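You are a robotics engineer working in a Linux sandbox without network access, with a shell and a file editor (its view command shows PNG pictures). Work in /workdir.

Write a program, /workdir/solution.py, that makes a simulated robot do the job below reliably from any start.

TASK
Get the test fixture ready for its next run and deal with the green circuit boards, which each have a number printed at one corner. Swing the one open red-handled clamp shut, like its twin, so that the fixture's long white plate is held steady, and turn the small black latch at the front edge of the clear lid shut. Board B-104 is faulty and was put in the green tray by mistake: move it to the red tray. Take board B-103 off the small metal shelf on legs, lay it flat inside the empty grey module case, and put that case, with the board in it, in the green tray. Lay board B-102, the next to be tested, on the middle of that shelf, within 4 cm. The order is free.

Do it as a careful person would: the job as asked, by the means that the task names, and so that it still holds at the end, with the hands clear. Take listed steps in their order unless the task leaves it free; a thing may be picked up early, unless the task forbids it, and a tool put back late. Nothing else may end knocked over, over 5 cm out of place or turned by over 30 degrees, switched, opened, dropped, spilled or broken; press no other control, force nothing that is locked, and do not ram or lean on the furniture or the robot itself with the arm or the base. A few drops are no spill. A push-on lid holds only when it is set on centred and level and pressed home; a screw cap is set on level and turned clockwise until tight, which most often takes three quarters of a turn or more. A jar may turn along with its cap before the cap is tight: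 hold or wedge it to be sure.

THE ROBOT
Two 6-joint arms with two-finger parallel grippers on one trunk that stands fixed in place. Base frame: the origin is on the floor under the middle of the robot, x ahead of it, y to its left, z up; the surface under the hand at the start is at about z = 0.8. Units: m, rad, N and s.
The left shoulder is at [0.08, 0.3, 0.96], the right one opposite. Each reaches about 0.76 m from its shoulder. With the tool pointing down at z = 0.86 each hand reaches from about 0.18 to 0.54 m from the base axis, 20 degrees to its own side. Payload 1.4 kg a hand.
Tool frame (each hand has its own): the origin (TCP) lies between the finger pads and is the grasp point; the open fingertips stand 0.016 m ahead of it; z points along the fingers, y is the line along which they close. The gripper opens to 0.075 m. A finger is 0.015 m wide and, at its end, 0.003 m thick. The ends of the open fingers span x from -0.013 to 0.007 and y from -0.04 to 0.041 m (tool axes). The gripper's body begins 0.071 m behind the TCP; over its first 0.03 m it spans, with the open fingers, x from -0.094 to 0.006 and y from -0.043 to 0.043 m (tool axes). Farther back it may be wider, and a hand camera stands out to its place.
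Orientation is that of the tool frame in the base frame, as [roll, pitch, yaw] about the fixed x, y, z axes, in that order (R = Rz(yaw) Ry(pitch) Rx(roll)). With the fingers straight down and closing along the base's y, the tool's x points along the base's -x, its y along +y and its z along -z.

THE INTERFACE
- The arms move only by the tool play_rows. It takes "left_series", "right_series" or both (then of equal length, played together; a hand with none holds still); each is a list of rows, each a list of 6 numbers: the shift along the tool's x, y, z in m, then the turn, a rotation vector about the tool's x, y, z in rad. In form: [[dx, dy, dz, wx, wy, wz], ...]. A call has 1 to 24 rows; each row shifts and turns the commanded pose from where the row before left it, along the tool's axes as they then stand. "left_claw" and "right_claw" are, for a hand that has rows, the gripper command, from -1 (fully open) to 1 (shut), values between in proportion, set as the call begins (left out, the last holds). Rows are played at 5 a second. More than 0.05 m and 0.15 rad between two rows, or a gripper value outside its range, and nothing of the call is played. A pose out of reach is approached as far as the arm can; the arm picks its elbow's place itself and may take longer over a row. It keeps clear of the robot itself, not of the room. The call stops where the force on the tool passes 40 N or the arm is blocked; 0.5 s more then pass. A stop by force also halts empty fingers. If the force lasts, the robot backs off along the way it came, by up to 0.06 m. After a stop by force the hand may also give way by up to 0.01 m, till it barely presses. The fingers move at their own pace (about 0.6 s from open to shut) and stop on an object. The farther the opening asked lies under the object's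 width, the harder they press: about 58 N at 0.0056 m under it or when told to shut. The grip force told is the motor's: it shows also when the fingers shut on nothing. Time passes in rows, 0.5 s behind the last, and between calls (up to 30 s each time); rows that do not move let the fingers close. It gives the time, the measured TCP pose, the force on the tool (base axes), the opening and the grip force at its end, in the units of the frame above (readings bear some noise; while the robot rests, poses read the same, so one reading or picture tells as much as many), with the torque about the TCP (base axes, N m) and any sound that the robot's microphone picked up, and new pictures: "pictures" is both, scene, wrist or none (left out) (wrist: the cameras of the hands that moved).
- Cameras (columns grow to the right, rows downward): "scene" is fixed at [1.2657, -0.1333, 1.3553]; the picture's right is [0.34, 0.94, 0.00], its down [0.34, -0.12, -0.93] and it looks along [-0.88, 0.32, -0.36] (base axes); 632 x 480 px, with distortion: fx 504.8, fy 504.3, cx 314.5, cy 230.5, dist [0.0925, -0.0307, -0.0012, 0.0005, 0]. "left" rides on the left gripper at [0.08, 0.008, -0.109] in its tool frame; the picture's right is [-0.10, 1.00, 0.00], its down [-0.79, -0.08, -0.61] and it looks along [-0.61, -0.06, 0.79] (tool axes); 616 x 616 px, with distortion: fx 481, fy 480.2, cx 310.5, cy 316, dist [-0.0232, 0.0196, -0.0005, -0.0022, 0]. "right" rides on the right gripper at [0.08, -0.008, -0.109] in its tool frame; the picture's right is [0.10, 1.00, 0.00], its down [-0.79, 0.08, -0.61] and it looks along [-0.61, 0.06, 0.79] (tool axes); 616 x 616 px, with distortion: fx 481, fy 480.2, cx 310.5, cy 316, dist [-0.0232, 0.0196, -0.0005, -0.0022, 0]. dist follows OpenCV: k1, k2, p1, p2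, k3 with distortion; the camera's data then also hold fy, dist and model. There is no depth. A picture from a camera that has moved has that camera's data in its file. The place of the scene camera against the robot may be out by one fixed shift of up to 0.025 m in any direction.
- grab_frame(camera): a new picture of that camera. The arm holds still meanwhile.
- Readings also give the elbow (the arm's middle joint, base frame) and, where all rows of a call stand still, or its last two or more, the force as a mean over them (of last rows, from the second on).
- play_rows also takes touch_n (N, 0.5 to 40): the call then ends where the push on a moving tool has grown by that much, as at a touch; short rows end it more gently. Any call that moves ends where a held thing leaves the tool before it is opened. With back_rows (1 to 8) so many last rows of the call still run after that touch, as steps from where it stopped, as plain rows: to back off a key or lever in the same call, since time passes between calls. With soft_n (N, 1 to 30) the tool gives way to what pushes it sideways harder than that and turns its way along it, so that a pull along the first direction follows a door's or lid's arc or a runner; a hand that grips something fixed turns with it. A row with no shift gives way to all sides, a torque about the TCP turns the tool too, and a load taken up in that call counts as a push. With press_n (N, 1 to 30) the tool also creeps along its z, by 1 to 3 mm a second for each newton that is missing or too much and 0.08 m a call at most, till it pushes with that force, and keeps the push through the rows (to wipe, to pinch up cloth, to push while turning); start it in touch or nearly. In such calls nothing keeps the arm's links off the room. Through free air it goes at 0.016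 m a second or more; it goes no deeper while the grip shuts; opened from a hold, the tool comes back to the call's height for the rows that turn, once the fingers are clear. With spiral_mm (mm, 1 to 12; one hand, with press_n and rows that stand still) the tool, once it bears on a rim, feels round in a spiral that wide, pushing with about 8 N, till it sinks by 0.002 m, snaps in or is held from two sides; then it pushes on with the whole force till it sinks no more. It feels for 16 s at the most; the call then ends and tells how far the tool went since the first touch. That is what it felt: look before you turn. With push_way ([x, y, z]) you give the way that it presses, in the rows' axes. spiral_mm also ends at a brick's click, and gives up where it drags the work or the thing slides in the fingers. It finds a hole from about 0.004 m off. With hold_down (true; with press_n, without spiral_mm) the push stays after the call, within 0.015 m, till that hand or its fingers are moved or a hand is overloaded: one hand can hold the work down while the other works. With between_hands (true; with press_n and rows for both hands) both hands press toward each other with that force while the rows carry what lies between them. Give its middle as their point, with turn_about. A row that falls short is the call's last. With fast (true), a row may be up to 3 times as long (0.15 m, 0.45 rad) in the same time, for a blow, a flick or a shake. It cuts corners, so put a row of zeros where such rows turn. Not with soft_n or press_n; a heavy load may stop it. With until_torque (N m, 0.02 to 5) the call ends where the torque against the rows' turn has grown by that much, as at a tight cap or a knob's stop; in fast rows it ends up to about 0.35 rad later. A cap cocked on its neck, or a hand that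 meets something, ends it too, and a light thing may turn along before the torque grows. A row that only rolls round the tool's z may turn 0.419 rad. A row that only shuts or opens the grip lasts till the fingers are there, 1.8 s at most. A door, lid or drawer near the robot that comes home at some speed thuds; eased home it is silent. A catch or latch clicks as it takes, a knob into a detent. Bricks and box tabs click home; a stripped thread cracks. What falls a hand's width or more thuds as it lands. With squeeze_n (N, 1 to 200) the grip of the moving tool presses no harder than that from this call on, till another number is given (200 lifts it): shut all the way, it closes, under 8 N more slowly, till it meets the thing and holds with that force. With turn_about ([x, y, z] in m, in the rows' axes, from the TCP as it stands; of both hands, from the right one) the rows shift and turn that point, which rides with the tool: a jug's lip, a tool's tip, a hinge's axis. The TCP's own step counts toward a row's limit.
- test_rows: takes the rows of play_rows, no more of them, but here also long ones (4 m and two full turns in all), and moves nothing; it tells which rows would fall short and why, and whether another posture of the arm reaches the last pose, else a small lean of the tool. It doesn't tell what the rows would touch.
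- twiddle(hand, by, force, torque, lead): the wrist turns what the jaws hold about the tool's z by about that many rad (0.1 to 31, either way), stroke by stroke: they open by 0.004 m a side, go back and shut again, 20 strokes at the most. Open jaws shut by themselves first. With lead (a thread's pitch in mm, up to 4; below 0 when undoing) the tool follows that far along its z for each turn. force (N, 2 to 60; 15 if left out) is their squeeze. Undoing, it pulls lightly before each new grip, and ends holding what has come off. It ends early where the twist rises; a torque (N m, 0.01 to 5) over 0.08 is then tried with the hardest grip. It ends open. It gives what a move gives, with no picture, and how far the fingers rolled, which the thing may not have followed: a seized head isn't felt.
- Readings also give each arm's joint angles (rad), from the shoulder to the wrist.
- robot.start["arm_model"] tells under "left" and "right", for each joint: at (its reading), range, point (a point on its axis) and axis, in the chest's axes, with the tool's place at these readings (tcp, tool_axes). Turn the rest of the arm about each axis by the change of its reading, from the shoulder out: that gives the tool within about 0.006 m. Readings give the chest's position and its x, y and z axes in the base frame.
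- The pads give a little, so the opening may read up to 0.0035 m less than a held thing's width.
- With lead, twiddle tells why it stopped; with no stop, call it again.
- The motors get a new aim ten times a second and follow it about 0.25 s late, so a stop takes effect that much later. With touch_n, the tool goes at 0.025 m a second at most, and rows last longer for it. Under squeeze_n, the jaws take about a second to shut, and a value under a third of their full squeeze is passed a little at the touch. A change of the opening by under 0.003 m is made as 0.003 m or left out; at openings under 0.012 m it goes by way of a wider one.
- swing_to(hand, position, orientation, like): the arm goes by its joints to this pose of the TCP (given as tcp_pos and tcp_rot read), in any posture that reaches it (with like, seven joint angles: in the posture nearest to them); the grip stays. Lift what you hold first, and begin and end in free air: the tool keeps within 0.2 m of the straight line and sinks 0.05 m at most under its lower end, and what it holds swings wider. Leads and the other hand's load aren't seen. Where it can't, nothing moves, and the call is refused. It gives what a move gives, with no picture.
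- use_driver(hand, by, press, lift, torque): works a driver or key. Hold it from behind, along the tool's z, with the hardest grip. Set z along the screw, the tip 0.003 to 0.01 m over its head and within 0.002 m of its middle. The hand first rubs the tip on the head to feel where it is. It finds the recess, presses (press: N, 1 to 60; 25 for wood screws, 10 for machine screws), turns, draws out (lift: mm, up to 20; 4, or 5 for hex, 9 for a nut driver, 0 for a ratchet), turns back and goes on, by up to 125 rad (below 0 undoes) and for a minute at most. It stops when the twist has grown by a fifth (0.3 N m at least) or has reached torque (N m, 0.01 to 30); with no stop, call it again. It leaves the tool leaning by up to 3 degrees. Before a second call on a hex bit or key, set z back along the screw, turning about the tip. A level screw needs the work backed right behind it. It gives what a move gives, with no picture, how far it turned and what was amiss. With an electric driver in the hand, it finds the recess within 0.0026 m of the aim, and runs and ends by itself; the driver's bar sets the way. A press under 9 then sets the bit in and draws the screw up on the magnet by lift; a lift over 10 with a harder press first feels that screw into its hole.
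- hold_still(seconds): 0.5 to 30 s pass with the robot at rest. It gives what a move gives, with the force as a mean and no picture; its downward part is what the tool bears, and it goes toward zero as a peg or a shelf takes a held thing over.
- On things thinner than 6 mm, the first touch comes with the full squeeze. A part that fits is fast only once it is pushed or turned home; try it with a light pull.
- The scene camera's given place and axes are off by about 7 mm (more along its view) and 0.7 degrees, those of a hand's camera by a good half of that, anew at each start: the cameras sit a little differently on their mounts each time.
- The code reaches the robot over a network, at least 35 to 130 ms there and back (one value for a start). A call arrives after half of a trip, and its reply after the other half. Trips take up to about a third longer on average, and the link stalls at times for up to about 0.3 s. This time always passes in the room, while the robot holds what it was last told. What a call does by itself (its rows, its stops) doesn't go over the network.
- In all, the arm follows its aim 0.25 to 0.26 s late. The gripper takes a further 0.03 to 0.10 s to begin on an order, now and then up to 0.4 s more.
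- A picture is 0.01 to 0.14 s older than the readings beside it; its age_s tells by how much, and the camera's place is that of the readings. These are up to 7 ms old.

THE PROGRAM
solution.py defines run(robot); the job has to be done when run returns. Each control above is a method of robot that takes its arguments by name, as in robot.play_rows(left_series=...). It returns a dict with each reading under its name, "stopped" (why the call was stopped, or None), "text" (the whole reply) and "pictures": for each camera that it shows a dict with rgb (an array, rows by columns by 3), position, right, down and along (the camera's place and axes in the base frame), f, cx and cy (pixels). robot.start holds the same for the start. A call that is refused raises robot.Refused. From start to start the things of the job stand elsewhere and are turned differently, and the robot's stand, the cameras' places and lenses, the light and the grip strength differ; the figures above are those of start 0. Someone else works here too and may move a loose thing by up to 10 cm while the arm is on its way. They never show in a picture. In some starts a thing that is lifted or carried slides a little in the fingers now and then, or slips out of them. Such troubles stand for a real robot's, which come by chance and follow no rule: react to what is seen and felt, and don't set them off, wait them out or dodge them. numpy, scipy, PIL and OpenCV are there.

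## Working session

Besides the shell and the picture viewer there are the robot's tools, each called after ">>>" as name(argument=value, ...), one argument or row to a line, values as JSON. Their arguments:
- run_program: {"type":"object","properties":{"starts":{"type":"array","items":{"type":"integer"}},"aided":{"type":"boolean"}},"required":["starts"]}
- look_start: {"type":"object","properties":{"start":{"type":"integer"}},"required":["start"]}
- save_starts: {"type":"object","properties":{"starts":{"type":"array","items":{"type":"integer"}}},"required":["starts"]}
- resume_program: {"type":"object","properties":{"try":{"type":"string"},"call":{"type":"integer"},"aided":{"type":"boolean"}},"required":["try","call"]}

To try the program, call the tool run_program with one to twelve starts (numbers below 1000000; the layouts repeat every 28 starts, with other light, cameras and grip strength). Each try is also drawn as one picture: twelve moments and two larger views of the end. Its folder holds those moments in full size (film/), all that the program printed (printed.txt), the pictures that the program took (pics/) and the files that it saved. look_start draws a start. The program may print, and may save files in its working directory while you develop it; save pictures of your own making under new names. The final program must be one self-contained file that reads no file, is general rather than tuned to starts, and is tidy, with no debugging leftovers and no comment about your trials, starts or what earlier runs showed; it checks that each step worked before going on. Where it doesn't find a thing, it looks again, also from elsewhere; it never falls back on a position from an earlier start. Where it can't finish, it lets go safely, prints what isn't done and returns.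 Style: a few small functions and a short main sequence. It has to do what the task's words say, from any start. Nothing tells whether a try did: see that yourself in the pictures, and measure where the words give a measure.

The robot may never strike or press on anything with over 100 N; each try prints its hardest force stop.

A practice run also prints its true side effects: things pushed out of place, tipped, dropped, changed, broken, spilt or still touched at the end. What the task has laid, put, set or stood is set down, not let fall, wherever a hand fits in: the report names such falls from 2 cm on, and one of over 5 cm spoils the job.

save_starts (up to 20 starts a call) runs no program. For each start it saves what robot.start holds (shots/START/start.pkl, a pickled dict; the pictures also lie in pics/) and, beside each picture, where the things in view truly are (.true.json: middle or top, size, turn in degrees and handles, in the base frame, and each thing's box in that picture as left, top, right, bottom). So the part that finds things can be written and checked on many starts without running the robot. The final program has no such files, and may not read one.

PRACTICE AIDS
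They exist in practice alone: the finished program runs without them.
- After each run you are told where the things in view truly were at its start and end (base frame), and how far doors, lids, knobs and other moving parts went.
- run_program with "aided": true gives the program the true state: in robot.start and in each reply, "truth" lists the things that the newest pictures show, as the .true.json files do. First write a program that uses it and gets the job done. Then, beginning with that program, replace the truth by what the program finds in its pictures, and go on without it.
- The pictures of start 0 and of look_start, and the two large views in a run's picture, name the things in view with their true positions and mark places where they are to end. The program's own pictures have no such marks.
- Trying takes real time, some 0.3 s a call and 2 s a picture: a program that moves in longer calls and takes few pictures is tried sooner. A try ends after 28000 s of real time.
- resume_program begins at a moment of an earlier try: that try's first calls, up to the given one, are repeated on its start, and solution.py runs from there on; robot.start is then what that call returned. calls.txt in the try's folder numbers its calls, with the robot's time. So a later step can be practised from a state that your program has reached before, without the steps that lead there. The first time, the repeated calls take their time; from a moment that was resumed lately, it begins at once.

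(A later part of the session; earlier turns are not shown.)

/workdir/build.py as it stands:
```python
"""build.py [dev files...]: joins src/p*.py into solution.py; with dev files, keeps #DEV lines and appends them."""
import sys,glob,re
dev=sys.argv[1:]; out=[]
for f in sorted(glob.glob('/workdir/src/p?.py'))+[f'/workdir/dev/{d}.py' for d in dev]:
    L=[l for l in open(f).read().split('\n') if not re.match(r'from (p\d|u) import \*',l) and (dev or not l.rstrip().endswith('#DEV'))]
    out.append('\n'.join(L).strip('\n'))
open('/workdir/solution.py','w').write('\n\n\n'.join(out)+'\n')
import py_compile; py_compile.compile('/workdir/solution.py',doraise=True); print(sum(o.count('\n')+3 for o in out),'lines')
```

```bash
cd /workdir && cp -r src src_v10 && python3 build.py && grep -nE 'dbg|note\(|trace\(|report\(|DEV|LAST|truth|pickle' solution.py; sed -n 1,470p solution.py
```

```text
1356 lines
"""Readies the test fixture (clamp and latch) and sorts the circuit boards.

The things are found by fitting their edges in the pictures of the hands' cameras; the same fits calibrate the arms.
The fixture's parts are sought from the shelf, which is fixed beside it. Poses are 4 x 4 transforms in m.
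"""
from collections import Counter, namedtuple
from contextlib import suppress
from functools import cache
from itertools import accumulate, product

import cv2
import numpy as np
from scipy.optimize import least_squares
from scipy.sparse.csgraph import dijkstra
from scipy.spatial.transform import Rotation

inv = np.linalg.inv
norm = np.linalg.norm
DEG = np.pi / 180


class Trouble(Exception):
    """A step didn't work out; it may be tried again."""


def pose(xyz=(0, 0, 0), rot=None):
    """Homogeneous transform(s) from position(s) and rotation vector(s)."""
    xyz, rot = np.broadcast_arrays(np.asarray(xyz, float), np.zeros(3) if rot is None else rot)
    T = np.zeros(xyz.shape[:-1] + (4, 4))
    T[..., :3, :3] = Rotation.from_rotvec(rot.reshape(-1, 3).copy()).as_matrix().reshape(xyz.shape + (3,))
    T[..., :3, 3], T[..., 3, 3] = xyz, 1
    return T


def turn(axis, angle):
    """Turn(s) about the x, y or z axis (0, 1, 2)."""
    i, j = (axis + 1) % 3, (axis + 2) % 3
    T = np.tile(np.eye(4), np.shape(angle) + (1, 1))
    T[..., i, i] = T[..., j, j] = np.cos(angle)
    T[..., j, i], T[..., i, j] = np.sin(angle), -np.sin(angle)
    return T


def shift(x=0., y=0., z=0.):
    T = np.eye(4)
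    T[:3, 3] = x, y, z
    return T


def six(T):
    """Position and rotation vector of a transform."""
    rot = Rotation.from_matrix(T[..., :3, :3].reshape(-1, 3, 3)).as_rotvec()
    return np.concatenate([T[..., :3, 3], rot.reshape(T.shape[:-2] + (3,))], -1)


def apply(T, points):
    return np.asarray(points, float) @ np.swapaxes(T[..., :3, :3], -1, -2) + (T[..., None, :3, 3] if T.ndim > 2 else T[:3, 3])


def aim(azimuth, tilt, roll=0.):
    """Tool orientation: leaning from straight down by tilt toward azimuth, rolled about the fingers."""
    return turn(2, azimuth) @ turn(1, np.pi - np.asarray(tilt)) @ turn(2, roll)


def at(xyz, T):
    T = np.array(T)
    T[..., :3, 3] = xyz
    return T


TABLE, SHELF_TOP = 0.8, 0.961
FLAT = [np.eye(4)]
SLOPES = FLAT + [shift(z=z) @ turn(2, way * DEG) @ turn(0, 16 * DEG) for z in (-0.02, 0, 0.02) for way in range(0, 360, 60)]


def pieces(ring, length):
    """Both ends (m) of the pieces of a level rectangle (x0, x1, y0, y1, z in mm)."""
    x0, x1, y0, y1, z = ring[:5]
    corners = np.array([(x0, y0, z), (x1, y0, z), (x1, y1, z), (x0, y1, z), (x0, y0, z)], float)
    cuts = np.vstack([np.linspace(a, b, int(norm(b - a) / length) + 1, endpoint=False) for a, b in zip(corners, corners[1:])])
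    return np.stack([cuts, np.roll(cuts, -1, 0)], 1) / 1000


class Shape:
    """A thing's boxes (x0, x1, y0, y1, z0, z1) and level rectangles of edges (x0, x1, y0, y1, z), in mm.

    The first rectangle is its outline; a sixth number, 1 or -1, keeps only the near or the far edges.
    Further rectangles are named by the colour that lies along them. Posts are both ends of upright edges.
    A fit needs the least share of the edges in view.
    """

    def __init__(self, boxes, rings, piece=12.3, symmetry=1, rough=False, least=0.2, posts=(), **colours):
        self.boxes, self.rough, self.least = np.array(boxes, float).reshape(-1, 3, 2) / 1000, rough, least
        self.half, self.height = np.array(rings[0][1:4:2]) / 1000, rings[0][4] / 1000
        edges = [(pieces(ring, piece), sum(ring[5:])) for ring in rings] + [(np.reshape(posts, (-1, 2, 3)) / 1000, 0)]
        self.ends = np.vstack([ends for ends, _ in edges])
        self.facing = np.vstack([np.cross(ends[:, 1] - ends[:, 0], (0, 0, side)) for ends, side in edges])
        self.flips, self.twins = turn(2, np.array([0, np.pi] if symmetry == 1 else [0])), turn(2, 2 * np.pi * np.arange(symmetry) / symmetry)
        self.colours = {name: pieces(ring, piece / 2)[:, 0] for name, ring in colours.items()}

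    def nearest_twin(self, T, other):
        """Of the poses that look just like T, the one that is turned most like the other."""
        return max(T @ self.twins, key=lambda twin: twin[:3, 0] @ other[:3, 0])

    def hides(self, T, points):
        """Whether the shape at T lies between the camera and each point (all in the camera's frame)."""
        eye = inv(T)[:3, 3]
        ray = (apply(inv(T), points) - eye)[:, None, :, None] + 1e-12
        t = np.sort((self.boxes + (2e-4, -2e-4) - eye[:, None]) / ray, -1)
        enter, leave = t[..., 0].max(-1), t[..., 1].min(-1)
        return ((enter < leave) & (enter < 1) & (leave > 0)).any(1)


def centred(x, y, *rest):
    return (-x, x, -y, y, *rest)


def walls(x, y, inner_x, inner_y, z):
    return [(-x, x, -y, -inner_y, 0, z), (-x, x, inner_y, y, 0, z), (-x, -inner_x, -y, y, 0, z), (inner_x, x, -y, y, 0, z)]


CAN, CONNECTOR, LABEL = (-12.9, 32.9, -25.9, 13.9), (-12.3, 22.2, 21.8, 32.3), (-44.8, -10, -34.2, -24.3)
BOARD = Shape([centred(47, 36, 0, 2), (*CAN, 2, 17.1), (*CONNECTOR, 2, 10.4), (-40, -21, 12, 20, 2, 11)],
              [centred(47, 36, 2, -1), centred(47, 36, 0, 1), (*CAN, 17.1), (*CAN, 2), (*CONNECTOR, 10.4), (*CONNECTOR, 2), (*LABEL, 2.2)],
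              posts=[((x, y, z), (x, y, z + 7.5)) for x, y, z in product(CAN[:2], CAN[2:], (2, 9.5))], green=centred(43, 33, 2), pale=(-4, 24, -17, 5, 17))
SOCKET = (52.5, 69, -13, 13)
CASE_BOXES = walls(52.2, 41.1, 49, 38, 14.5) + [centred(52.2, 41.1, 0, 1.8), (*SOCKET, 0, 13.5)]
CASE_RINGS = [centred(52.2, 41.1, 14.5), centred(52.2, 41.1, 0, 1), centred(49, 38, 14.5), (*SOCKET, 13.5), (*SOCKET, 0, 1)]
CASE = Shape(CASE_BOXES, CASE_RINGS + [centred(49, 38, 1.8)], pale=centred(30, 20, 2), dark=(56, 67, -11, 11, 13.5))
FULL_CASE = Shape(CASE_BOXES + [centred(33, 26, 0, 19)], CASE_RINGS, least=0.16, dark=(56, 67, -11, 11, 13.5))
SHELF = Shape([centred(64, 63.6, -7.5, -5)], [centred(64, 63.6, 0), centred(64, 63.6, -7.5, 1)], 14, 4, pale=centred(57, 57, 0))
TRAY_BOXES = walls(84.7, 74.5, 80.8, 70.9, 21.5)
TRAY_RINGS = [centred(85, 75, 21.5, -1), centred(85, 75, 0, 1)]
GREEN_TRAY, RED_TRAY = (Shape(TRAY_BOXES, TRAY_RINGS, 12.3, 2, True, 0.11, **{colour: centred(76, 66, 15)}) for colour in ("green", "red"))


def sample(image, uv):
    flat = uv.astype(np.float32).reshape(len(uv), -1, 2)
    values = cv2.remap(image, flat[..., 0], flat[..., 1], cv2.INTER_LINEAR, borderMode=cv2.BORDER_REPLICATE)
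    return values.reshape(uv.shape[:-1] + image.shape[2:])


class Picture:
    """An undistorted picture of a hand's camera, with the state of the arm that took it."""

    def __init__(self, data, arm):
        self.K = np.array([[data["f"], 0, data["cx"]], [0, data["fy"], data["cy"]], [0, 0, 1]])
        self.rgb = cv2.undistort(data["rgb"], self.K, np.array(data["dist"])).astype(np.float32)
        self.tone = np.sqrt(cv2.GaussianBlur(self.rgb, (0, 0), 0.7) / 255 + 0.02)
        self.arm, self.q, self.gap, self.boards = arm, arm.q, arm.gap, None
        self.mask_hand()

    def camera(self):
        return self.arm.camera(self.q)

    def project(self, points):
        return points[..., :2] / np.maximum(points[..., 2:], 0.01) * np.diag(self.K)[:2] + self.K[:2, 2]

    def mask_hand(self):
        """Mark what the hand leaves free, and balance the colours on the bright part of that."""
        self.free = np.pad(np.ones(np.subtract(self.rgb.shape[:2], 10), np.float32), 5)
        for side in (-1, 1):
            tip, knee, root = ([(x, side * (self.gap / 2 + y), z) for x in (back, .007) for y in (0, thick)]
                               for back, thick, z in [(-.008, .004, .017), (-.025, .009, -.012), (-.094, .027, -.06)])
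            body = [(x, side * y, z) for x in (-.094, .007) for y in (-.01, .07) for z in (-.06, -.085)]
            for part in (tip + knee, knee + root, body):
                hull = cv2.convexHull(self.project(apply(inv(self.arm.lens()), part)).astype(np.int32))
                cv2.fillConvexPoly(self.free, hull, 0)
                cv2.polylines(self.free, [hull], True, 0, 6)
        pixels = self.rgb[self.free > 0][::20]
        self.white = np.median(pixels[pixels.min(1) >= np.percentile(pixels.min(1), 70)], 0)

    def shows(self, shape, T):
        """Whether a fair share of the shape at T (camera frame) has the colours that it should have."""
        for colour, points in shape.colours.items():
            uv = self.project(apply(T, points))
            seen = (sample(self.free, uv) > 0.5) & ~shape.hides(T, apply(T, points))
            if coloured(sample(self.rgb, uv)[seen] / self.white, colour).sum() < 0.3 * seen.sum() - 0.5:
                return False
        return True


def coloured(rgb, colour):
    r, g, b = np.moveaxis(rgb + 0.02, -1, 0)
    red, green, dark = r > 1.5 * g, g > 1.13 * np.sqrt(r * b), r + g + b < 1.25
    return {"red": red, "green": green, "dark": dark, "pale": ~(red | green | dark)}[colour]


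def edges_in_view(pic, shape, T, others):
    """Which edge pieces of the shape at T the picture shows."""
    a, b = (apply(T, shape.ends[:, i]) for i in (0, 1))
    seen = (((inv(T)[:3, 3] - shape.ends.mean(1)) * shape.facing).sum(1) >= 0) & (norm(pic.project(b) - pic.project(a), axis=1) > 3)
    for points in (0.9 * a + 0.1 * b, 0.1 * a + 0.9 * b):
        seen &= (sample(pic.free, pic.project(points)) > 0.9) & ~shape.hides(T, points)
        for other, where in others:
            seen &= ~other.hides(where, points)
    return seen


def edge_contrasts(pic, shape, T, others, reach):
    """For each edge piece in view: the contrast across it, and how it moves (px) with the shape's pose."""
    ends = shape.ends[edges_in_view(pic, shape, T, others)]
    if len(ends) < shape.least * len(shape.ends):
        return None, None
    a, b, mid = pic.project(apply(T, ends[:, 0])), pic.project(apply(T, ends[:, 1])), ends.mean(1)
    normal = (b - a)[:, ::-1] * (1, -1) / norm(b - a, axis=1)[:, None]
    along = a[:, None] + (b - a)[:, None] * np.linspace(0.1, 0.9, 9)[:, None]
    scale = max(1, 0.28 / T[2, 3])
    tone = sample(pic.tone, along[:, :, None] + normal[:, None, None] * np.arange(-reach - 0.5, reach + 1, 0.5)[:, None] * scale)
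    step = np.sort(tone[:, :, 2:] - tone[:, :, :-2], 1)[:, 2:-2].mean(1)
    moved = pic.project(apply(T @ pose(np.eye(6)[:, :3] * 1e-5, np.eye(6)[:, 3:] * 1e-5), mid))
    return norm(step, axis=2), ((moved - pic.project(apply(T, mid))) * normal).sum(2).T / 1e-5 / scale


def edge_peaks(contrast, faint):
    """Strength (0 to 1) and offset (px) of each local maximum of the contrast."""
    left, mid, right = contrast[:, :-2], contrast[:, 1:-1], contrast[:, 2:]
    strength = np.where((mid > left) & (mid >= right), mid ** 2 / (mid ** 2 + faint ** 2 + (0.25 * mid.max(1, keepdims=True)) ** 2), 0)
    offset = np.arange(mid.shape[1]) - (mid.shape[1] - 1) / 2 + 0.5 * (left - right) / np.minimum(left - 2 * mid + right, -1e-9)
    return strength, np.where(strength > 0, offset / 2, 99)


def likely_step(strength, J, off, spread, width):
    """The change of pose that lays the most edge pieces on peaks, by ever narrower random tries."""
    rng, mean, cov = np.random.default_rng(0), np.zeros(6), np.diag(spread * width) ** 2
    near = np.lib.stride_tricks.sliding_window_view(np.pad(strength, ((0, 0), (12, 12))), 25, 1)
    for blur in np.array((3, 2.5, 2, 1.5, 1.2, 1, 0.8)) * max(width, 0.6):
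        table = (near * np.exp(-0.5 * (np.arange(-12, 13) / 2 / blur) ** 2)).max(-1)
        tries = rng.multivariate_normal(mean, cov, 1500)
        column = np.clip(np.rint(2 * tries @ J.T).astype(int) + table.shape[1] // 2, 0, table.shape[1] - 1)
        score = table[np.arange(len(J)), column].sum(1) - 0.3 * (((tries + off) / spread) ** 2).sum(1)
        best = tries[np.argsort(-score)[:40]]
        mean, cov = best[:10].mean(0), np.cov(best.T) * 1.3
    return mean


Fit = namedtuple("Fit", "score pose information share")
NO_FIT = Fit(0, None, None, 0)


def fit_edges(pic, shape, guess, spread, others=(), colours=True):
    """The shape's pose in the camera's frame near the guess; the score is the share of its edges that were found."""
    T, spread = guess, np.array(spread)
    for width, blur in ((1, 0), (0.3, 0), (0, 1.5), (0, 1), (0, 0.7), (0, 0.7)):
        contrast, J = edge_contrasts(pic, shape, T, others, 30 if width else 12)
        if J is None:
            return NO_FIT
        (strength, offsets), off = edge_peaks(contrast, 0.06 if shape.rough else 0.012), six(inv(guess) @ T)
        if width:
            step = likely_step(strength, J, off, spread, width)
        else:
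            weight = strength * np.exp(-0.5 * (offsets / blur) ** 2)
            offset, weight = offsets[np.arange(len(J)), weight.argmax(1)], weight.max(1)
            information = 4 * J.T @ (J * weight[:, None])
            step = np.linalg.solve(information + np.diag(spread ** -2), 4 * J.T @ (weight * offset) - off / spread ** 2)
        T = T @ pose(step[:3], step[3:])
    chance = np.mean([(strength * np.exp(-0.5 * ((offsets - aside) / blur) ** 2)).max(1) for aside in (-10, -8, -6, -4, 4, 6, 8, 10)])
    score = (weight.mean() - chance) / (1 - chance) * (not colours or pic.shows(shape, T))
    return Fit(score, T, information + np.diag([0.05 ** -2] * 3 + [0.5 ** -2] * 3), len(J) / len(shape.ends))


def outline_places(pic, shape, z, slopes):
    """Likely places for the shape on a surface at height z, or on slopes from there, by its outline as seen square on."""
    camera, cell, found = pic.camera(), shape.half[0] / 19, []
    ray = camera[:3, :3] @ (0, -0.15, 1)
    centre = camera[:3, 3] + ray * np.clip((z - camera[2, 3]) / min(ray[2], -0.1), 0, 0.6)
    x, y = np.mgrid[-0.28:0.28:cell, -0.28:0.28:cell] if slopes is FLAT else np.mgrid[-0.16:0.16:cell, -0.16:0.16:cell]
    grid = np.stack([x, y, 0 * x + shape.height], -1)
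    nx, ny = np.rint(shape.half / cell).astype(int)
    for slope, yaw in product(slopes, np.arange(0, 180, 6) * DEG):
        frame = shift(*centre[:2], z) @ slope @ turn(2, yaw)
        uv = pic.project(apply(inv(camera) @ frame, grid))
        view, free = sample(pic.tone, uv), cv2.erode(sample(pic.free, uv), None)
        gx, gy = (cv2.transform(cv2.Sobel(view, -1, *d) ** 2, np.ones((1, 3))) for d in ((0, 1), (1, 0)))
        sides = []
        for across, along, axis, n, size in ((gx, gy, 0, nx, (2 * ny, 1)), (gy, gx, 1, ny, (1, 2 * nx))):
            line = cv2.blur(np.where(free > 0.9, across / (across + 6 * along + 0.01), 0.25), size)
            line = cv2.dilate(line, np.ones((3, 1) if axis == 0 else (1, 3)))
            sides += [np.roll(line, n, axis), np.roll(line, -n, axis)]
        score = np.prod(sides, 0) * free
        for i, j in np.argwhere((score == cv2.dilate(score, np.ones((21, 21)))) & (score > 0.02)):
            found.append((score[i, j], frame @ shift(*grid[i, j, :2])))
    places = []
    for _, T in sorted((f for f in found if abs(f[1][2, 3] - z) < 0.015), key=lambda f: -f[0]):
        if len(places) < (4 if slopes is FLAT else 10) and not any(alike(T, P, 0.015, 0.15) for P in places) and any(pic.shows(shape, inv(camera) @ T @ flip) for flip in shape.flips):
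            places.append(T)
    return places


def alike(A, B, distance, angle):
    return norm(A[:3, 3] - B[:3, 3]) < distance and norm(six(inv(A) @ B)[3:]) < angle


def search(pic, shape, z, spreads, others=(), slopes=FLAT):
    """The fits of the shape on a surface at about height z, the best first."""
    fits = [fit_edges(pic, shape, inv(pic.camera()) @ place @ flip, spread, others)
            for place, flip, spread in product(outline_places(pic, shape, z, slopes), shape.flips, spreads)]
    return sorted((fit for fit in fits if fit.score > 0.35), key=lambda f: -f.score)


ERRORS = np.array([.01, .02, .02, .04, .04, .04, .01, .005, .005, .005, .02, .002, .002, .002, .003, .007, .007, .007])
BACKLASH = np.array([.002, 0, 0, 0, .0014, 0])
FRICTION, FRICTION_PER_M = np.array([.0035, .002, .006, .003, .005, .005]), np.array([0, .02, 0, 0, 0, 0])
LEAST_BENDS = 0.26, 0.38


class Arm:
    """One arm: its kinematics, corrected by the errors found so far, and its moves.

    Joints: azimuth, three pitches, wrist yaw, roll. Errors: joint offsets, base shift and turn, hand shift, camera turn.
    While a nearly straight elbow moves, the hand strays from its readings; so it is kept a little bent, and slowed down.
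    """

    def __init__(self, robot, side):
        self.robot, self.side, self.errors, self.lag = robot, side, np.zeros(len(ERRORS)), np.zeros(6)
        self.held, self.clicks, self.least_bend = None, 0, LEAST_BENDS[0]
        model, chest, real = robot.start["arm_model"][side], robot.start["chest position"], [0, 1, 3, 4, 5, 6]
        p, axis = np.array(model["point"])[real] + chest, np.array(model["axis"])[real]
        s = np.sign(axis[0, 2])
        self.sign, self.zero = np.array([s, 1, 1, 1, s, s]), np.array([0, 0, 0, 0, np.pi / 2, 0])
        self.limits = np.sort((np.array(model["range"])[real] - self.zero[:, None]) * self.sign[:, None])
        wrist, q = p[5] + axis[5] * ((p[4] - p[5]) @ axis[5]), self.angles(model["at"])
        self.base = np.r_[p[0, :2], p[1, 2]]
        self.length = [norm(b - a) for a, b in zip([self.base, *p[1:4]], [*p[1:4], wrist])]
        self.bend = q[1] + q[2] - np.arccos((p[3, 2] - p[2, 2]) / self.length[2])
        self.hand = shift(*np.array(model["tool_axes"]) @ (np.add(model["tcp"], chest) - wrist))
        self.q = self.angles(robot.start[side + "_joint angles"])
        self.read(robot.start)
        data = robot.start["pictures"][side]
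        axes = Rotation.from_matrix(np.c_[data["right"], data["down"], data["along"]])
        self.mount = inv(self.tool()) @ pose(data["position"], axes.as_rotvec())

    def angles(self, reading):
        return (np.array(reading)[[0, 1, 3, 4, 5, 6]] - self.zero) * self.sign

    def read(self, reply):
        motors = self.angles(reply[self.side + "_joint angles"])
        self.q, self.gap = np.clip(self.q, motors - BACKLASH, motors + BACKLASH), reply[self.side + "_finger_gap"]

    def frames(self, q, errors=None):
        """Frames of elbow, wrist pitch, wrist centre and tool at these joint readings."""
        errors, (l0, l1, l2, l3) = self.errors if errors is None else errors, self.length
        q = np.moveaxis(q + errors[..., :6], -1, 0)
        shoulder = pose(self.base + errors[..., 6:9], errors[..., 9:12]) @ turn(2, q[0]) @ shift(x=l0) @ turn(1, q[1])
        elbow = shoulder @ shift(z=l1) @ turn(1, q[2] - self.bend)
        pitch = elbow @ shift(z=l2) @ turn(1, q[3] + self.bend)
        wrist = pitch @ shift(z=l3) @ turn(0, q[4])
        return elbow, pitch, wrist, wrist @ turn(2, q[5]) @ self.hand @ pose(errors[..., 12:15])

    def tool(self):
        return self.frames(self.q)[-1]

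    def lens(self, errors=None):
        """The camera in the tool's frame."""
        return pose(rot=(self.errors if errors is None else errors)[..., 15:]) @ self.mount

    def camera(self, q, errors=None):
        return self.frames(q, errors)[-1] @ self.lens(errors)

    def solve(self, T):
        """Joint readings for tool pose(s), and the reach in m that is left (below zero: can't be reached)."""
        l0, l1, l2, l3 = self.length
        T = inv(pose(self.base + self.errors[6:9], self.errors[9:12])) @ T @ inv(self.hand @ pose(self.errors[12:15]))
        w = T[..., :3, 3]
        azimuth = np.arctan2(w[..., 1], w[..., 0])
        R = turn(2, -azimuth) @ T
        pitch = np.arctan2(R[..., 0, 2], R[..., 2, 2]) % (2 * np.pi)
        r, z = np.hypot(w[..., 0], w[..., 1]) - l0 - l3 * np.sin(pitch), w[..., 2] - l3 * np.cos(pitch)
        d, longest = np.hypot(r, z), abs(l1 + l2 * np.exp(1j * self.least_bend))
        elbow = np.arccos(np.clip((d * d - l1 * l1 - l2 * l2) / (2 * l1 * l2), -1, np.cos(self.least_bend)))
        upper = np.arctan2(r, z) - np.arctan2(l2 * np.sin(elbow), l1 + l2 * np.cos(elbow))
        q = np.stack([azimuth, upper, elbow + self.bend, pitch - upper - elbow - self.bend,
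                      -np.arcsin(np.clip(R[..., 1, 2], -1, 1)), np.arctan2(R[..., 1, 0], R[..., 1, 1])], -1) - self.errors[:6]
        play = np.minimum(q - self.limits[:, 0], self.limits[:, 1] - q).min(-1)
        return q, np.minimum(longest + 0.004 - d, 0.1 * play)

    def between(self, A, B, step=0.03):
        """Poses from A to B, on an arc about the shoulder and turning evenly."""
        ends = np.array([A, B])[:, :3, 3] - self.base
        ends = np.c_[np.arctan2(ends[:, 1], ends[:, 0]), np.hypot(ends[:, 0], ends[:, 1]), ends[:, 2]]
        start = turn(2, -ends[0, 0]) @ A
        rot, way = six(inv(start) @ turn(2, -ends[1, 0]) @ B)[3:], ends[1] - ends[0]
        rows = int(max(norm(way * (ends[:, 1].max(), 1, 1)), 0.25 * (norm(rot) + abs(way[0]))) / step) + 1
        t = np.arange(1, rows + 1)[:, None] / rows
        azimuth, r, z = (ends[0] + t * way).T
        return at(self.base + np.c_[r * np.cos(azimuth), r * np.sin(azimuth), z], turn(2, azimuth) @ start @ pose(rot=t * rot))

    def play(self, rows, **options):
        try:
            reply = self.robot.play_rows(**{self.side + "_series": np.asarray(rows).tolist()}, **options)
        except self.robot.Refused as refusal:
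            raise Trouble(refusal)
        self.read(reply)
        self.clicks += "click" in reply["text"]
        return reply

    def paced(self, poses):
        """The joint readings along the poses, with more rows the straighter the elbow is."""
        q = np.vstack([self.q, self.solve(poses)[0]])
        rows = 1 + 7 * abs(np.diff(1 / np.maximum(q[:, 2] - self.bend, self.least_bend)))
        return np.concatenate([np.linspace(a, b, int(n) + 1)[1:] for a, b, n in zip(q, q[1:], rows)])

    def follow(self, poses, **options):
        """Move through the poses, each joint aimed ahead by as much as its friction holds it back."""
        def ahead(lag, dq):
            return np.where(abs(dq) > 0.004 / len(path), np.sign(dq) * np.maximum(band, lag * np.sign(dq)), lag)

        joints, friction = self.paced(poses), FRICTION + FRICTION_PER_M * norm(poses[-1, :2, 3] - self.base[:2])
        for part in np.array_split(joints, (len(joints) + 21) // 22):
            path = np.vstack([self.q, part])
            band, most = BACKLASH + friction * (1 if len(part) > 1 else 0.65), friction + 0.007
            aims = path + list(accumulate(np.diff(path, axis=0), ahead, initial=self.lag.clip(-most, most)))
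            aims[0] = self.q + self.lag
            rows = six(inv(self.frames(aims[:-1], 0 * ERRORS)[-1]) @ self.frames(aims[1:], 0 * ERRORS)[-1])
            parts = np.maximum(norm(rows[:, :3], axis=1) / 0.049, norm(rows[:, 3:], axis=1) / 0.149)
            reply = self.play(np.vstack([rows / np.maximum(parts, 1)[:, None], np.zeros((2, 6))]), **options)
            stopped = reply["stopped"] or "out of reach" in reply["text"] and "the arm fell short"
            self.lag = (aims[-1] - self.q).clip(-most, most) * (not stopped)
            if stopped:
                raise Trouble(stopped)

    def go(self, T, step=0.03, **options):
        self.follow(self.between(self.tool(), T, step), **options)

    def settle(self, T, tolerance, tries=4):
        """Go slowly to T and correct for what friction leaves; returns how far off the tool stays."""
        for _ in range(tries):
            self.go(T, 0.006)
            if alike(self.tool(), T, tolerance, 0.015):
                break
        return norm((self.tool() - T)[:3, 3])

    def open_to(self, gap):
        """Open or shut the fingers; a gap of zero grips."""
        if abs(gap - self.gap) > 0.002:
            self.play(np.zeros((5, 6)), **{self.side + "_claw": float(np.clip(1 - gap / 0.0375, -1, 1))})

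    def picture(self):
        return Picture(self.robot.grab_frame(camera=self.side)["pictures"][self.side], self)

    def find_fingertips(self, pics):
        """Shift the camera's mount so that the open fingertips lie where the pictures show them."""
        brightest, seen = np.max([pic.rgb.mean(2) for pic in pics], 0), []
        tips = apply(inv(self.mount), [(0.006, side * (self.gap / 2 + 0.0015), 0.016) for side in (-1, 1)])
        for u, v in pics[0].project(tips).astype(int):
            window = brightest[v - 45:v + 70, u - 45:u + 45]
            dark = window < (np.percentile(window[-20:], 10) + np.median(window[:20])) / 2
            labels = cv2.connectedComponents(dark.astype(np.uint8))[1]
            rows, columns = np.nonzero(labels == np.bincount(labels[-1], dark[-1]).argmax())
            top = rows < rows.min() + 6
            seen.append((u - 45 + columns[top].mean(), v - 48.2 + rows[top].mean()))
        fit = least_squares(lambda t: (pics[0].project(tips - t) - seen).ravel(), np.zeros(3))
        if np.abs(fit.fun).max() < 3 and norm(fit.x) < 0.025:
            self.mount = self.mount @ shift(*fit.x)
        for pic in pics:
            pic.mask_hand()


WIDE, NEAR, ASLANT = [.005, .005, .008, .04, .04, .04], [.004, .004, .002, .008, .008, .04], [.005, .005, .008, .08, .08, .05]
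Sighting = namedtuple("Sighting", "arm q thing pose whitening")


class Thing:
    """A thing where it lies now, with how surely (m) its height is known, and whether it is propped up on something."""

    def __init__(self, shape, where, slack=0.0005):
        self.shape, self.pose, self.height = shape, where, where[2, 3]
        self.propped = tilted(where) or 0.01 < self.height - TABLE < 0.04
        self.slack = 0.03 if self.propped else slack
```

```bash
cd /workdir && sed -n 470,900p solution.py
```

```text
def tilted(T):
    return T[2, 2] < 0.995


def levelled(T, z=None):
    return shift(*T[:2, 3], T[2, 3] if z is None else z) @ turn(2, np.arctan2(T[1, 0] - T[0, 1], T[0, 0] + T[1, 1]))


def resting(shape, T):
    """The pose T made level, unless it is clearly tilted; a tray is always flat on the table."""
    return levelled(T, TABLE) if shape.rough else T if tilted(T) else levelled(T)


def sighting(pic, thing, fit):
    noise = inv(fit.information) + np.diag([0.0005 + 0.002 * fit.pose[2, 3]] * 3 + [0.004] * 3) ** 2 * (25 if thing.shape.rough else 1)
    return Sighting(pic.arm, pic.q, thing, fit.pose, np.linalg.cholesky(inv(noise)).T)


def calibrate(sightings, doubts=(4, 3)):
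    """Fit the arms' errors and the things' poses to all sightings; the odd ones out count for less."""
    n, arms, things = len(ERRORS), *(list(dict.fromkeys(getattr(s, key) for s in sightings)) for key in ("arm", "thing"))
    cuts = np.cumsum([0] + [n] * len(arms) + [6] * len(things))
    slot = {item: np.arange(a, b) for item, a, b in zip(arms + things, cuts, cuts[1:])}
    nudge = np.eye(n + 7)[:, 1:] * 1e-6
    nudged = pose(nudge[:, n:n + 3], nudge[:, n + 3:])
    for doubt in doubts if sightings else ():
        weights = np.concatenate([ERRORS ** -2] * len(arms) + [np.array([1, 1, t.slack, 10 * t.slack, 10 * t.slack, 10]) ** -2 for t in things])
        H = np.diag(weights)
        g = weights * np.concatenate([arm.errors for arm in arms] + [six(inv(levelled(t.pose, t.height)) @ t.pose) for t in things])
        for s in sightings:
            r = six(inv(s.arm.camera(s.q, s.arm.errors + nudge[:, :n]) @ s.pose) @ s.thing.pose @ nudged) @ s.whitening.T
            J, weight, index = (r[1:] - r[0]) / 1e-6, 1 / (1 + r[0] @ r[0] / doubt ** 2), np.r_[slot[s.arm], slot[s.thing]]
            H[np.ix_(index, index)] += weight * J @ J.T
            g[index] += weight * J @ r[0]
        step = -np.linalg.solve(H, g)
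        for arm in arms:
            arm.errors = arm.errors + step[slot[arm]]
        for thing in things:
            thing.pose = thing.pose @ pose(*step[slot[thing]].reshape(2, 3))


def blockers(pic, things, but=None):
    """What may hide an edge, in the camera's frame."""
    held = [(pic.arm.held.shape, inv(pic.arm.lens()) @ pic.arm.held.pose)] if pic.arm.held else []
    return held + [(thing.shape, inv(pic.camera()) @ thing.pose) for thing in things if thing is not but]


def fit_near(pic, thing, things):
    """The thing's fit where it is thought to be; a fit that strays from there counts as a miss."""
    guess = inv(pic.camera()) @ thing.pose
    if not 0.05 < guess[2, 3] < 0.62:
        return NO_FIT
    fit = fit_edges(pic, thing.shape, guess, NEAR, blockers(pic, things, thing), colours=False)
    return fit if fit.pose is None or alike(guess, fit.pose, 0.008 + 0.015 * guess[2, 3], 0.1) else fit._replace(score=0)


def fit_held(pic):
    """The held thing's fit; between the finger pads it can only slide and swivel, and mostly it stays put."""
    def trust(fit):
        T = lens @ fit.pose
        slid, swivelled = norm(six(inv(held.pose) @ T).reshape(2, 3), axis=1)
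        return fit.score - 50 * norm((held.pinched(T) - T)[:3, 3]) - 4 * slid - 0.8 * swivelled

    held, lens = pic.arm.held, pic.arm.lens()
    across = np.abs(held.pose[1, :3])
    spread = np.r_[0.004 - 0.0036 * across, 0.005 + 0.06 * across]
    slides = [(0, 0, 0, 0.3), (0, 0, 0, 1), *product((-0.005, 0.003), (0.003, 0.011), (-0.12, 0.12), [1]), (0, 0.006, 0, 1), (0, 0.013, 0, 1)]
    fits = [fit_edges(pic, held.shape, inv(lens) @ pose((x, 0, z), (0, swivel, 0)) @ held.pinched(held.pose), width * spread, colours=False)
            for x, z, swivel, width in slides]
    return max((fit for fit in fits if fit.score > 0.35), key=trust, default=NO_FIT)


def unclaimed(where, thing, things, within=0.045):
    """Whether no other thing of this one's kind is known to lie there."""
    return not any(alike(other.pose, where, within, 4) for other in things if other.shape is thing.shape and other is not thing)


def fits_around(pic, thing, things):
    """Fits of the thing's shape within a hand's length of its last place, or fallen from there to the table."""
    found = []
    for z in (thing.height, TABLE) if thing.height > TABLE + 0.007 else (thing.height,):
        for fit in search(pic, thing.shape, z, (NEAR, WIDE), blockers(pic, things, thing)):
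            where = pic.camera() @ fit.pose
            if fit.share > 0.3 and norm((where - thing.pose)[:2, 3]) < 0.17 and -0.007 < where[2, 3] - z < 0.014 and unclaimed(where, thing, things):
                found.append(fit._replace(pose=thing.shape.nearest_twin(fit.pose, inv(pic.camera()) @ thing.pose)))
    return found


def fits_propped(pic, thing, things):
    """Fits of the thing's shape where it has fallen onto something else."""
    found = []
    for fit in search(pic, thing.shape, TABLE + 0.015, [ASLANT], blockers(pic, things, thing), SLOPES):
        where = pic.camera() @ fit.pose
        if fit.share > 0.3 and Thing(thing.shape, where).propped and unclaimed(where, thing, things, 0.015):
            found.append(fit)
    return found


def best_fit(pic, thing, things):
    """The thing's fit where it was or, if one is clearly better, where it has been moved to."""
    def doubt(fit):
        return 0.1 * (not alike(pic.camera() @ fit.pose, thing.pose, 0.025, 0.3))

    def merit(fit):
        return fit.score * fit.share ** 0.3 - doubt(fit) - 12 * min(abs((pic.camera() @ fit.pose)[2, 3] - thing.height), 0.004)

    fits = [fit_near(pic, thing, things), *fits_around(pic, thing, things)]
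    flat = max(fit.score for fit in fits)
    if flat < 0.55 and not thing.shape.rough:
        fits += [fit for fit in fits_propped(pic, thing, things) if fit.score > max(flat + 0.08, 0.5)]
    return max((fit for fit in fits if fit.score and fit.score - doubt(fit) > 0.33), key=merit, default=NO_FIT)


def locate(pics, shape, z, things=()):
    """Where the shape lies flat at height z: the places that the pictures vote for, the surest first."""
    votes = []
    for pic in (pic for pic in pics if pic.camera()[2, 3] > z + 0.1):
        for fit in search(pic, shape, z, [NEAR], blockers(pic, things)):
            T = pic.camera() @ fit.pose
            if abs(T[2, 3] - z) < 0.012 and T[2, 2] > 0.997:
                votes.append(((fit.score - 0.3) * fit.share, pic, levelled(T, z)))

    def support(T):
        agree = [(vote, pic) for vote, pic, other in votes if alike(shape.nearest_twin(other, T), T, 0.025, 0.15)]
        return sum({pic: vote for vote, pic in sorted(agree, key=lambda a: a[0])}.values())

    places = []
    for vote, _, T in sorted(votes, key=lambda v: -support(v[2]) - v[0]):
        places += [] if any(alike(T, other, 0.05, 4) for other in places) else [T]
    return places


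def calibrate_on_boards(pics):
    """A first calibration, from the boards that the pictures show at about the table's height."""
    boards, sightings = [], []
    for pic in pics:
        pic.boards = search(pic, BOARD, TABLE, [WIDE]) if pic.boards is None else pic.boards
        for fit in pic.boards:
            place = levelled(pic.camera() @ fit.pose, TABLE + 0.002)
            if fit.score > 0.55 and fit.share > 0.42:
                boards += [] if any(alike(b.pose, place, 0.07, 0.3) for b in boards) else [Thing(BOARD, place, 0.002)]
                sightings.append(sighting(pic, min(boards, key=lambda b: norm(b.pose - place)), fit))
    calibrate(sightings, (100, 30, 10, 5, 3, 3))
    return sightings


ROOM = [(-500, 2000, -2000, 2000, 0, 800), (-200, 165, -700, 700, 800, 878), (-30, 107, -67, 67, 800, 1700),
        (0, 139, 230, 370, 800, 1020), (0, 139, -370, -230, 800, 1020)]
UNEXPLORED = [(480, 2000, -2000, 2000, 800, 1000), (0, 2000, -2000, 2000, 800, 830)]
STATION = [(-64, 64, -64, 64, -30, 0), *[(x - 8, x + 8, y - 8, y + 8, -161, 0) for x in (-48, 48) for y in (-48, 48)],
           (85, 400, -640, 218, -161, -81), (100, 300, -414, 108, -161, -31), (82, 120, -259, -149, -81, -11),
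           (170, 400, -344, 41, -81, 39), (-88, 33, 129, 211, -161, -137), (-100, 30, 241, 341, -161, -126),
           (-105, -75, 265, 295, -161, -76), (-120, 75, 361, 680, -161, -96), (-105, -55, 395, 445, -161, -71),
           (35, 70, 361, 680, -161, 0), (200, 290, 311, 420, -161, 9), (-50, 150, 680, 850, -161, 200),
           (-345, -205, 535, 850, -161, -135), (-95, 15, -555, -445, -161, -147), (-70, 110, -800, -620, -161, -135)]
LEVER_BOXES = {"clamp": (178, 202, 105, 215, -81, 35), "latch": (62, 94, -304, -256, -81, -15)}
TABLE_EDGE, MARGIN = -0.385, 0.012


def finger_points(gap):
    """Points (x, y, z in mm, and a radius of zero) on the fingers."""
    return [(x, side * (500 * gap + y), z, 0) for side in (-1, 1) for z in (16, 12, 8, 4, 0, -5, -12, -20, -30, -45)
            for x in np.linspace(6, np.interp(z, (-60, -30, 16), (-94, -40, -6)), 3) for y in (0, np.interp(z, (-60, 16), (25, 3)))]


def hand_spheres(arm, gap):
    """Spheres (x, y, z, radius in mm) that cover the fingers, the gripper and its camera."""
    plate = [(x, y * max(500 * gap + 14, 27), -72, 19) for x in np.linspace(-84, -4, 4) for y in np.linspace(-1, 1, 5)]
    return finger_points(gap) + plate + [(-44, 0, z, 37) for z in (-105, -135, -165)] + [(*1000 * arm.mount[:3, 3], 24), (50, 0, -109, 18), (15, 0, -109, 25)]


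def arm_spheres(arm, q, gap):
    """Centres and radii of spheres that cover the arm from the elbow on, at joint readings q."""
    elbow, pitch, wrist, tool = arm.frames(q)
    parts = [(elbow, [(0, 0, z, 48) for z in np.linspace(0, 1000 * arm.length[2], 7)]), (pitch, [(0, 0, 0, 55)]),
             (wrist, [(x, 0, 0, 42) for x in (0, -40, -72)]), (tool, hand_spheres(arm, gap))]
    centres = np.concatenate([apply(frame, np.array(spheres)[:, :3] / 1000) for frame, spheres in parts], -2)
    return centres, np.concatenate([np.array(spheres)[:, 3] / 1000 for _, spheres in parts])


class Obstacles:
    """Groups of boxes, each group in a frame of its own."""

    def __init__(self, groups):
        self.groups = [(inv(frame), np.array(boxes, np.float32).reshape(-1, 3, 2)) for frame, boxes in groups]

    def distance(self, points):
        """From each point to the nearest box; below zero inside one."""
        nearest = np.full(points.shape[:-1], 1, np.float32)
        for frame, boxes in self.groups:
            local = (frame[:3, :3] @ points.reshape(-1, 3).T + frame[:3, 3:]).astype(np.float32)
            for box in boxes:
                out = np.maximum(box[:, :1] - local, local - box[:, 1:])
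                distance = np.sqrt((np.maximum(out, 0) ** 2).sum(0)) + np.minimum(out.max(0), 0)
                nearest = np.minimum(nearest, distance.reshape(nearest.shape))
        return nearest

    def room(self, arm, poses, gap, load=None, sag=0.):
        """How far the arm and its load stay from everything at each tool pose, if all but the fingers sag; -1 out of reach."""
        q, reach = arm.solve(poses)
        room, reached = np.full(reach.shape, -1.), reach > -0.003
        if reached.any():
            centres, radii = arm_spheres(arm, q[reached], gap)
            room[reached] = (self.distance(centres - np.outer(radii > 0, (0, 0, sag))) - radii - 0.6 * sag * (radii > 0)).min(-1)
            if load:
                room[reached] = np.minimum(room[reached], self.distance(apply(poses[reached] @ load.pose, load.shape.ends[:, 0])).min(-1))
        return room


def bearing(arm, point):
    return np.arctan2(point[..., 1] - arm.base[1], point[..., 0] - arm.base[0])


def waypoints(arm, T):
    """Poses drawn back and raised from T; a load stays as level as it is."""
    radial = bearing(arm, T[:3, 3])
    turns = [T, turn(2, radial - np.arctan2(-T[0, 1], T[1, 1])) @ T] + ([] if arm.held else [aim(radial, 0.3), aim(radial, 0.8)])
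    return [at(T[:3, 3] + (-back * np.cos(radial), -back * np.sin(radial), up), R)
            for R in turns for back in (-0.06, 0, 0.05, 0.11, 0.2) for up in (0, 0.03, 0.07, 0.13, 0.2)]


def route(arm, goal, obstacles):
    """The legs of a free way to the goal, or None; a load is carried low."""
    def room(poses):
        return obstacles.room(arm, poses, arm.gap, arm.held)

    def free(poses):
        allowed = room(ends) - 0.002 + 0.2 * norm(poses[:, None, :3, 3] - ends[:, :3, 3], axis=2)
        return (room(poses) > np.clip(allowed.min(1), -0.5, MARGIN)).all()

    ends = np.array([arm.tool(), goal])
    nodes = np.array(waypoints(arm, ends[0]) + waypoints(arm, goal))
    nodes = np.concatenate([ends, nodes[room(nodes) > MARGIN]])
    features = np.c_[nodes[:, :3, 3], 0.05 * arm.solve(nodes)[0]]
    height = (nodes[:, 2, 3] - TABLE) * (10 if arm.held else 0)
    cost, checked = norm(features[:, None] - features, axis=2) * (1 + height[:, None] + height) + 0.05, set()
    for _ in range(600 if room(ends)[1] > -0.01 else 0):
        length, after = dijkstra(cost, indices=1, return_predecessors=True)
        if np.isinf(length[0]):
            break
        stops = [0]
        while stops[-1] != 1:
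            stops.append(after[stops[-1]])
        for leg in set(zip(stops, stops[1:])) - checked:
            checked.add(leg)
            if not free(arm.between(*nodes[list(leg)], 0.015)):
                cost[leg] = cost[leg[::-1]] = np.inf
        if np.isfinite(cost[stops[:-1], stops[1:]]).all():
            return nodes[stops[1:]]


SURVEY = [(-15, .16, 1.02, 12), (20, .16, 1.02, 12), (55, .16, 1.02, 12), (55, .2, 1.07, 21), (25, .2, 1.07, 21),
          (-5, .2, 1.07, 21), (0, .22, 1.12, 31), (35, .22, 1.12, 31), (30, .35, 1.18, 40), (0, .35, 1.18, 40)]
TRAY_FLOOR = shift(z=0.0034)


def polar(arm, inward, r, z, tilt):
    azimuth = -np.sign(arm.base[1]) * inward * DEG
    return at((arm.base[0] + r * np.cos(azimuth), arm.base[1] + r * np.sin(azimuth), z), aim(azimuth, tilt * DEG))


def home(arm):
    return polar(arm, -35, 0.2, 1.03, 15)


def best_view(arm, point, distance, obstacles, aside=0.):
    """The cost of the best tool pose that has the point in clear sight, and that pose."""
    swing, tilt, far = (grid.ravel() for grid in np.meshgrid(np.arange(-90, 91, 15) * DEG, np.arange(0, 61, 10) * DEG, (0.85, 1, 1.2, 1.45)))
    poses = at(point, aim(bearing(arm, point) + swing, tilt)) @ pose(-apply(arm.lens(), np.outer(far * distance, (0, -0.28, 1))))
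    sight = (poses @ arm.lens())[:, :3, 3] - point
    reach = arm.solve(poses)[1]
    cost = 3 * abs(far - 1) + 0.5 * (swing - aside) ** 2 + 2 * tilt ** 2 + 0.005 / reach.clip(0.005)
    clear = obstacles.distance(point + sight[:, None] * np.linspace(0.3, 1, 8)[:, None]).min(1) > 0.025
    cost[~clear | (obstacles.room(arm, poses, arm.gap) < 2 * MARGIN) | (reach < 0.005)] = np.inf
    return cost.min(), poses[cost.argmin()]


class World:
    """What is known of the things around the robot, and the arms that move among them."""

    def __init__(self, robot):
        self.arms, self.things = [Arm(robot, side) for side in ("left", "right")], {}
        self.sightings, self.seen, self.busy, self.drift = [], {}, self.arms, np.zeros(3)
        self.pic, self.chance = None, np.random.default_rng(0)

    def station(self):
        """The frame of the fixed things: the shelf's, shifted by what a hand finds at the fixture."""
        return pose(self.drift) @ self.things["shelf"].pose

    def obstacles(self, arm, without=None):
        """All that the arm must keep clear of, while the other arm is at home."""
        other, = (other for other in self.arms if other is not arm)
        fixed = STATION + [box for name, box in LEVER_BOXES.items() if name != without]
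        station = (self.station(), fixed) if "shelf" in self.things else (np.eye(4), UNEXPLORED)
        parked = pose(other.base, (0, 0, bearing(other, home(other)[:3, 3]))), [(-130, 290, -70, 70, 40, 400)]
        return Obstacles([(frame, np.divide(boxes, 1000)) for frame, boxes in ((np.eye(4), ROOM), station, parked)]
                         + [(thing.pose, thing.shape.boxes) for name, thing in self.things.items() if name != without])

    def travel(self, arm, goal):
        """Send the other arm home, then take this one to the goal."""
        for mover, target in [(other, home(other)) for other in self.busy if other is not arm] + [(arm, goal)]:
            legs = route(mover, target, self.obstacles(mover))
            if legs is None:
                raise Trouble("no free way")
            for leg in legs:
                mover.go(leg)
        self.busy = [arm]

    def look_round(self, shifted=0.):
        """A round of pictures by both hands."""
        pics = []
        for arm in self.arms:
            arm.open_to(0.075)
            for inward, *view in SURVEY:
                self.travel(arm, polar(arm, inward + shifted, *view))
                pics.append(arm.picture())
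        return pics

    def views(self, arm, things, sides):
        """Pictures from each side of whichever of the things the arm sees best."""
        for aside in sides:
            cost, view = min((best_view(arm, thing.pose[:3, 3], 0.3, self.obstacles(arm), aside) for thing in things), key=lambda v: v[0])
            if np.isfinite(cost):
                self.travel(arm, view)
                yield arm.picture()

    def calibrate_on_shelf(self, arm):
        """Make sure of an arm's calibration near the fixture."""
        shelf, self.drift = self.things["shelf"], np.zeros(3)
        for pic in self.views(arm, [shelf], (-0.6, 0.6)):
            guess = inv(pic.camera()) @ shelf.pose
            fits = [fit_near(pic, shelf, self.things.values()), *search(pic, SHELF, SHELF_TOP, [WIDE])]
            fits = [fit._replace(pose=SHELF.nearest_twin(fit.pose, guess)) for fit in fits if fit.score > 0.45]
            self.sightings += [sighting(pic, shelf, fit) for fit in fits if alike(fit.pose, guess, 0.05, 0.15)][:1]
            calibrate(self.sightings, (100, 30, 10, 4, 3))

    def survey(self, shifted):
        """Calibrate the arms and find the things of the job."""
        pics, things = self.look_round(shifted), {}
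        for arm in self.arms:
            arm.find_fingertips([pic for pic in pics if pic.arm is arm])
        sightings = calibrate_on_boards(pics)
        for arm in self.arms[::-1] if sightings else ():
            pics += self.views(arm, {s.thing for s in sightings}, (0, -0.7, 0.7)[:max(0, 6 - sum(s.arm is arm for s in sightings))])
        self.sightings = calibrate_on_boards(pics)
        for name, shape, z in (("shelf", SHELF, SHELF_TOP), ("green tray", GREEN_TRAY, TABLE), ("red tray", RED_TRAY, TABLE), ("case", CASE, TABLE)):
            places = locate(pics, shape, z)
            if not places:
                raise Trouble(f"the {name} was not found")
            things[name] = Thing(shape, shape.nearest_twin(places[0], np.eye(4)))
        things["B-104"], things["B-103"] = Thing(BOARD, things["green tray"].pose @ TRAY_FLOOR), Thing(BOARD, things["shelf"].pose)
        elsewhere = Obstacles([(things["shelf"].pose, np.divide(STATION, 1000)), (things["green tray"].pose, [centred(.085, .075, -.02, .02)])])
        loose = [s.thing.pose for s in self.sightings if elsewhere.distance(s.thing.pose[:3, 3]) > 0]
        if not loose:
            raise Trouble("B-102 was not found")
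        self.things = {**things, "B-102": Thing(BOARD, levelled(min(loose, key=lambda T: norm(T[:2, 3])), TABLE))}

    def look(self, arm, wanted=None):
        """Take a picture and learn from it; returns whether it shows the wanted thing, which is also sought around its last place."""
        self.pic = pic = arm.picture()
        things = list(self.things.values())
        if arm.held and not arm.held.grip.edge_on:
            fit = fit_held(pic)
            arm.held.pose = arm.lens() @ fit.pose if fit.score else arm.held.pose
        fits = {name: (best_fit if name == wanted else fit_near)(pic, thing, things) for name, thing in self.things.items()}
        fits = {name: fit for name, fit in fits.items() if fit.score > 0.4 and fit.share > 0.3 or fit.score and name == wanted}
        self.sightings += [sighting(pic, self.things[name], fit) for name, fit in fits.items()
                           if alike(pic.camera() @ fit.pose, self.things[name].pose, 0.02, 0.1)]
        calibrate(self.sightings, (10, 4, 3))
        self.seen = {name: resting(self.things[name].shape, pic.camera() @ fit.pose) for name, fit in fits.items()}
        if wanted in fits and not alike(self.seen[wanted], self.things[wanted].pose, 0.004, 0.04):
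            self.things[wanted] = Thing(self.things[wanted].shape, self.seen[wanted], 0.003)
            self.sightings.append(sighting(pic, self.things[wanted], fits[wanted]))
        return wanted in fits

    def look_about(self, name):
        """Try for a good look at a thing, at its last place and then round about it."""
        thing = self.things[name]
        for x, y, aside in (0, 0, 0), (0, 0, 0.7), (-.08, 0, 0), (.08, 0, 0), (0, -.1, -0.4), (0, .1, 0.4):
            point, distance = thing.pose[:3, 3] + (x, y, 0), 0.19 + 1.7 * thing.shape.half[0]
            views = {arm: best_view(arm, point, distance, self.obstacles(arm), aside) for arm in self.arms}
            arm = min(views, key=lambda arm: views[arm][0] - 0.3 * (arm in self.busy))
            if np.isfinite(views[arm][0]):
                self.travel(arm, views[arm][1])
                if self.look(arm, name):
                    return True
        return False

    def other_places(self, lost):
        """Where else a thing may be: on the shelf, if that is close by and empty, or where a round of pictures suggests."""
        others, shelf = [thing for thing in self.things.values() if thing is not lost], levelled(self.station())
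        if lost.shape is BOARD and norm((shelf - lost.pose)[:2, 3]) < 0.2 and unclaimed(shelf, lost, others, 0.1):
            yield shelf
        places = locate(self.look_round(self.chance.uniform(-10, 10)), lost.shape, TABLE + 0.002, others)
        yield from [T for T in places if unclaimed(T, lost, others) and alike(levelled(lost.pose, TABLE), T, 0.4, 4)][:2]

    def find(self, name):
        """Get a look at a thing, unless the last picture shows it."""
        lost = self.things[name]
        if name in self.seen or self.look_about(name):
            return
        for place in self.other_places(lost):
            self.things[name] = Thing(lost.shape, place, 0.003)
            if self.look_about(name):
                return
        self.things[name] = lost
        raise Trouble(f"{name} was not found")


Grip = namedtuple("Grip", "pose width cost edge_on")
BOARD_GRIPS = [(10, -3, 4, 90, 45.8, 0), (5, 3.2, 4, 0, 58.2, 1)]
CASE_GRIPS = [(64, 0, 3, 0, 26, 0), (-50.6, 0, 6, 90, 3.2, 0.5)]
YAWS = turn(2, np.arange(0, 360, 15) * DEG)
SEATS = shift(z=0.0018) @ YAWS[::12]


@cache
def grips(shape):
    """Ways to hold the shape, from rows of: fingertips' x, y, z (mm), azimuth (degrees), width (mm), cost.

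    Leaning far gives reach, but then the camera sees the load edge-on and can't tell its pose.
    """
    def clear(grip):
        fingers = apply(grip.pose, np.array(finger_points(opening(grip)))[:, :3] / 1000)
        return Obstacles([(np.eye(4), shape.boxes)]).distance(fingers).min() > 0.0017

    return list(filter(clear, [
        Grip(shift(x / 1000, y / 1000, z / 1000 + 0.006 * abs(np.sin(tilt)) + 0.013 * max(tilt - 0.9, 0)) @ aim(azimuth * DEG + flip, tilt) @ shift(z=-0.016),
             width / 1000, cost + (tilt / 0.6) ** 2, tilt > 45 * DEG)
```

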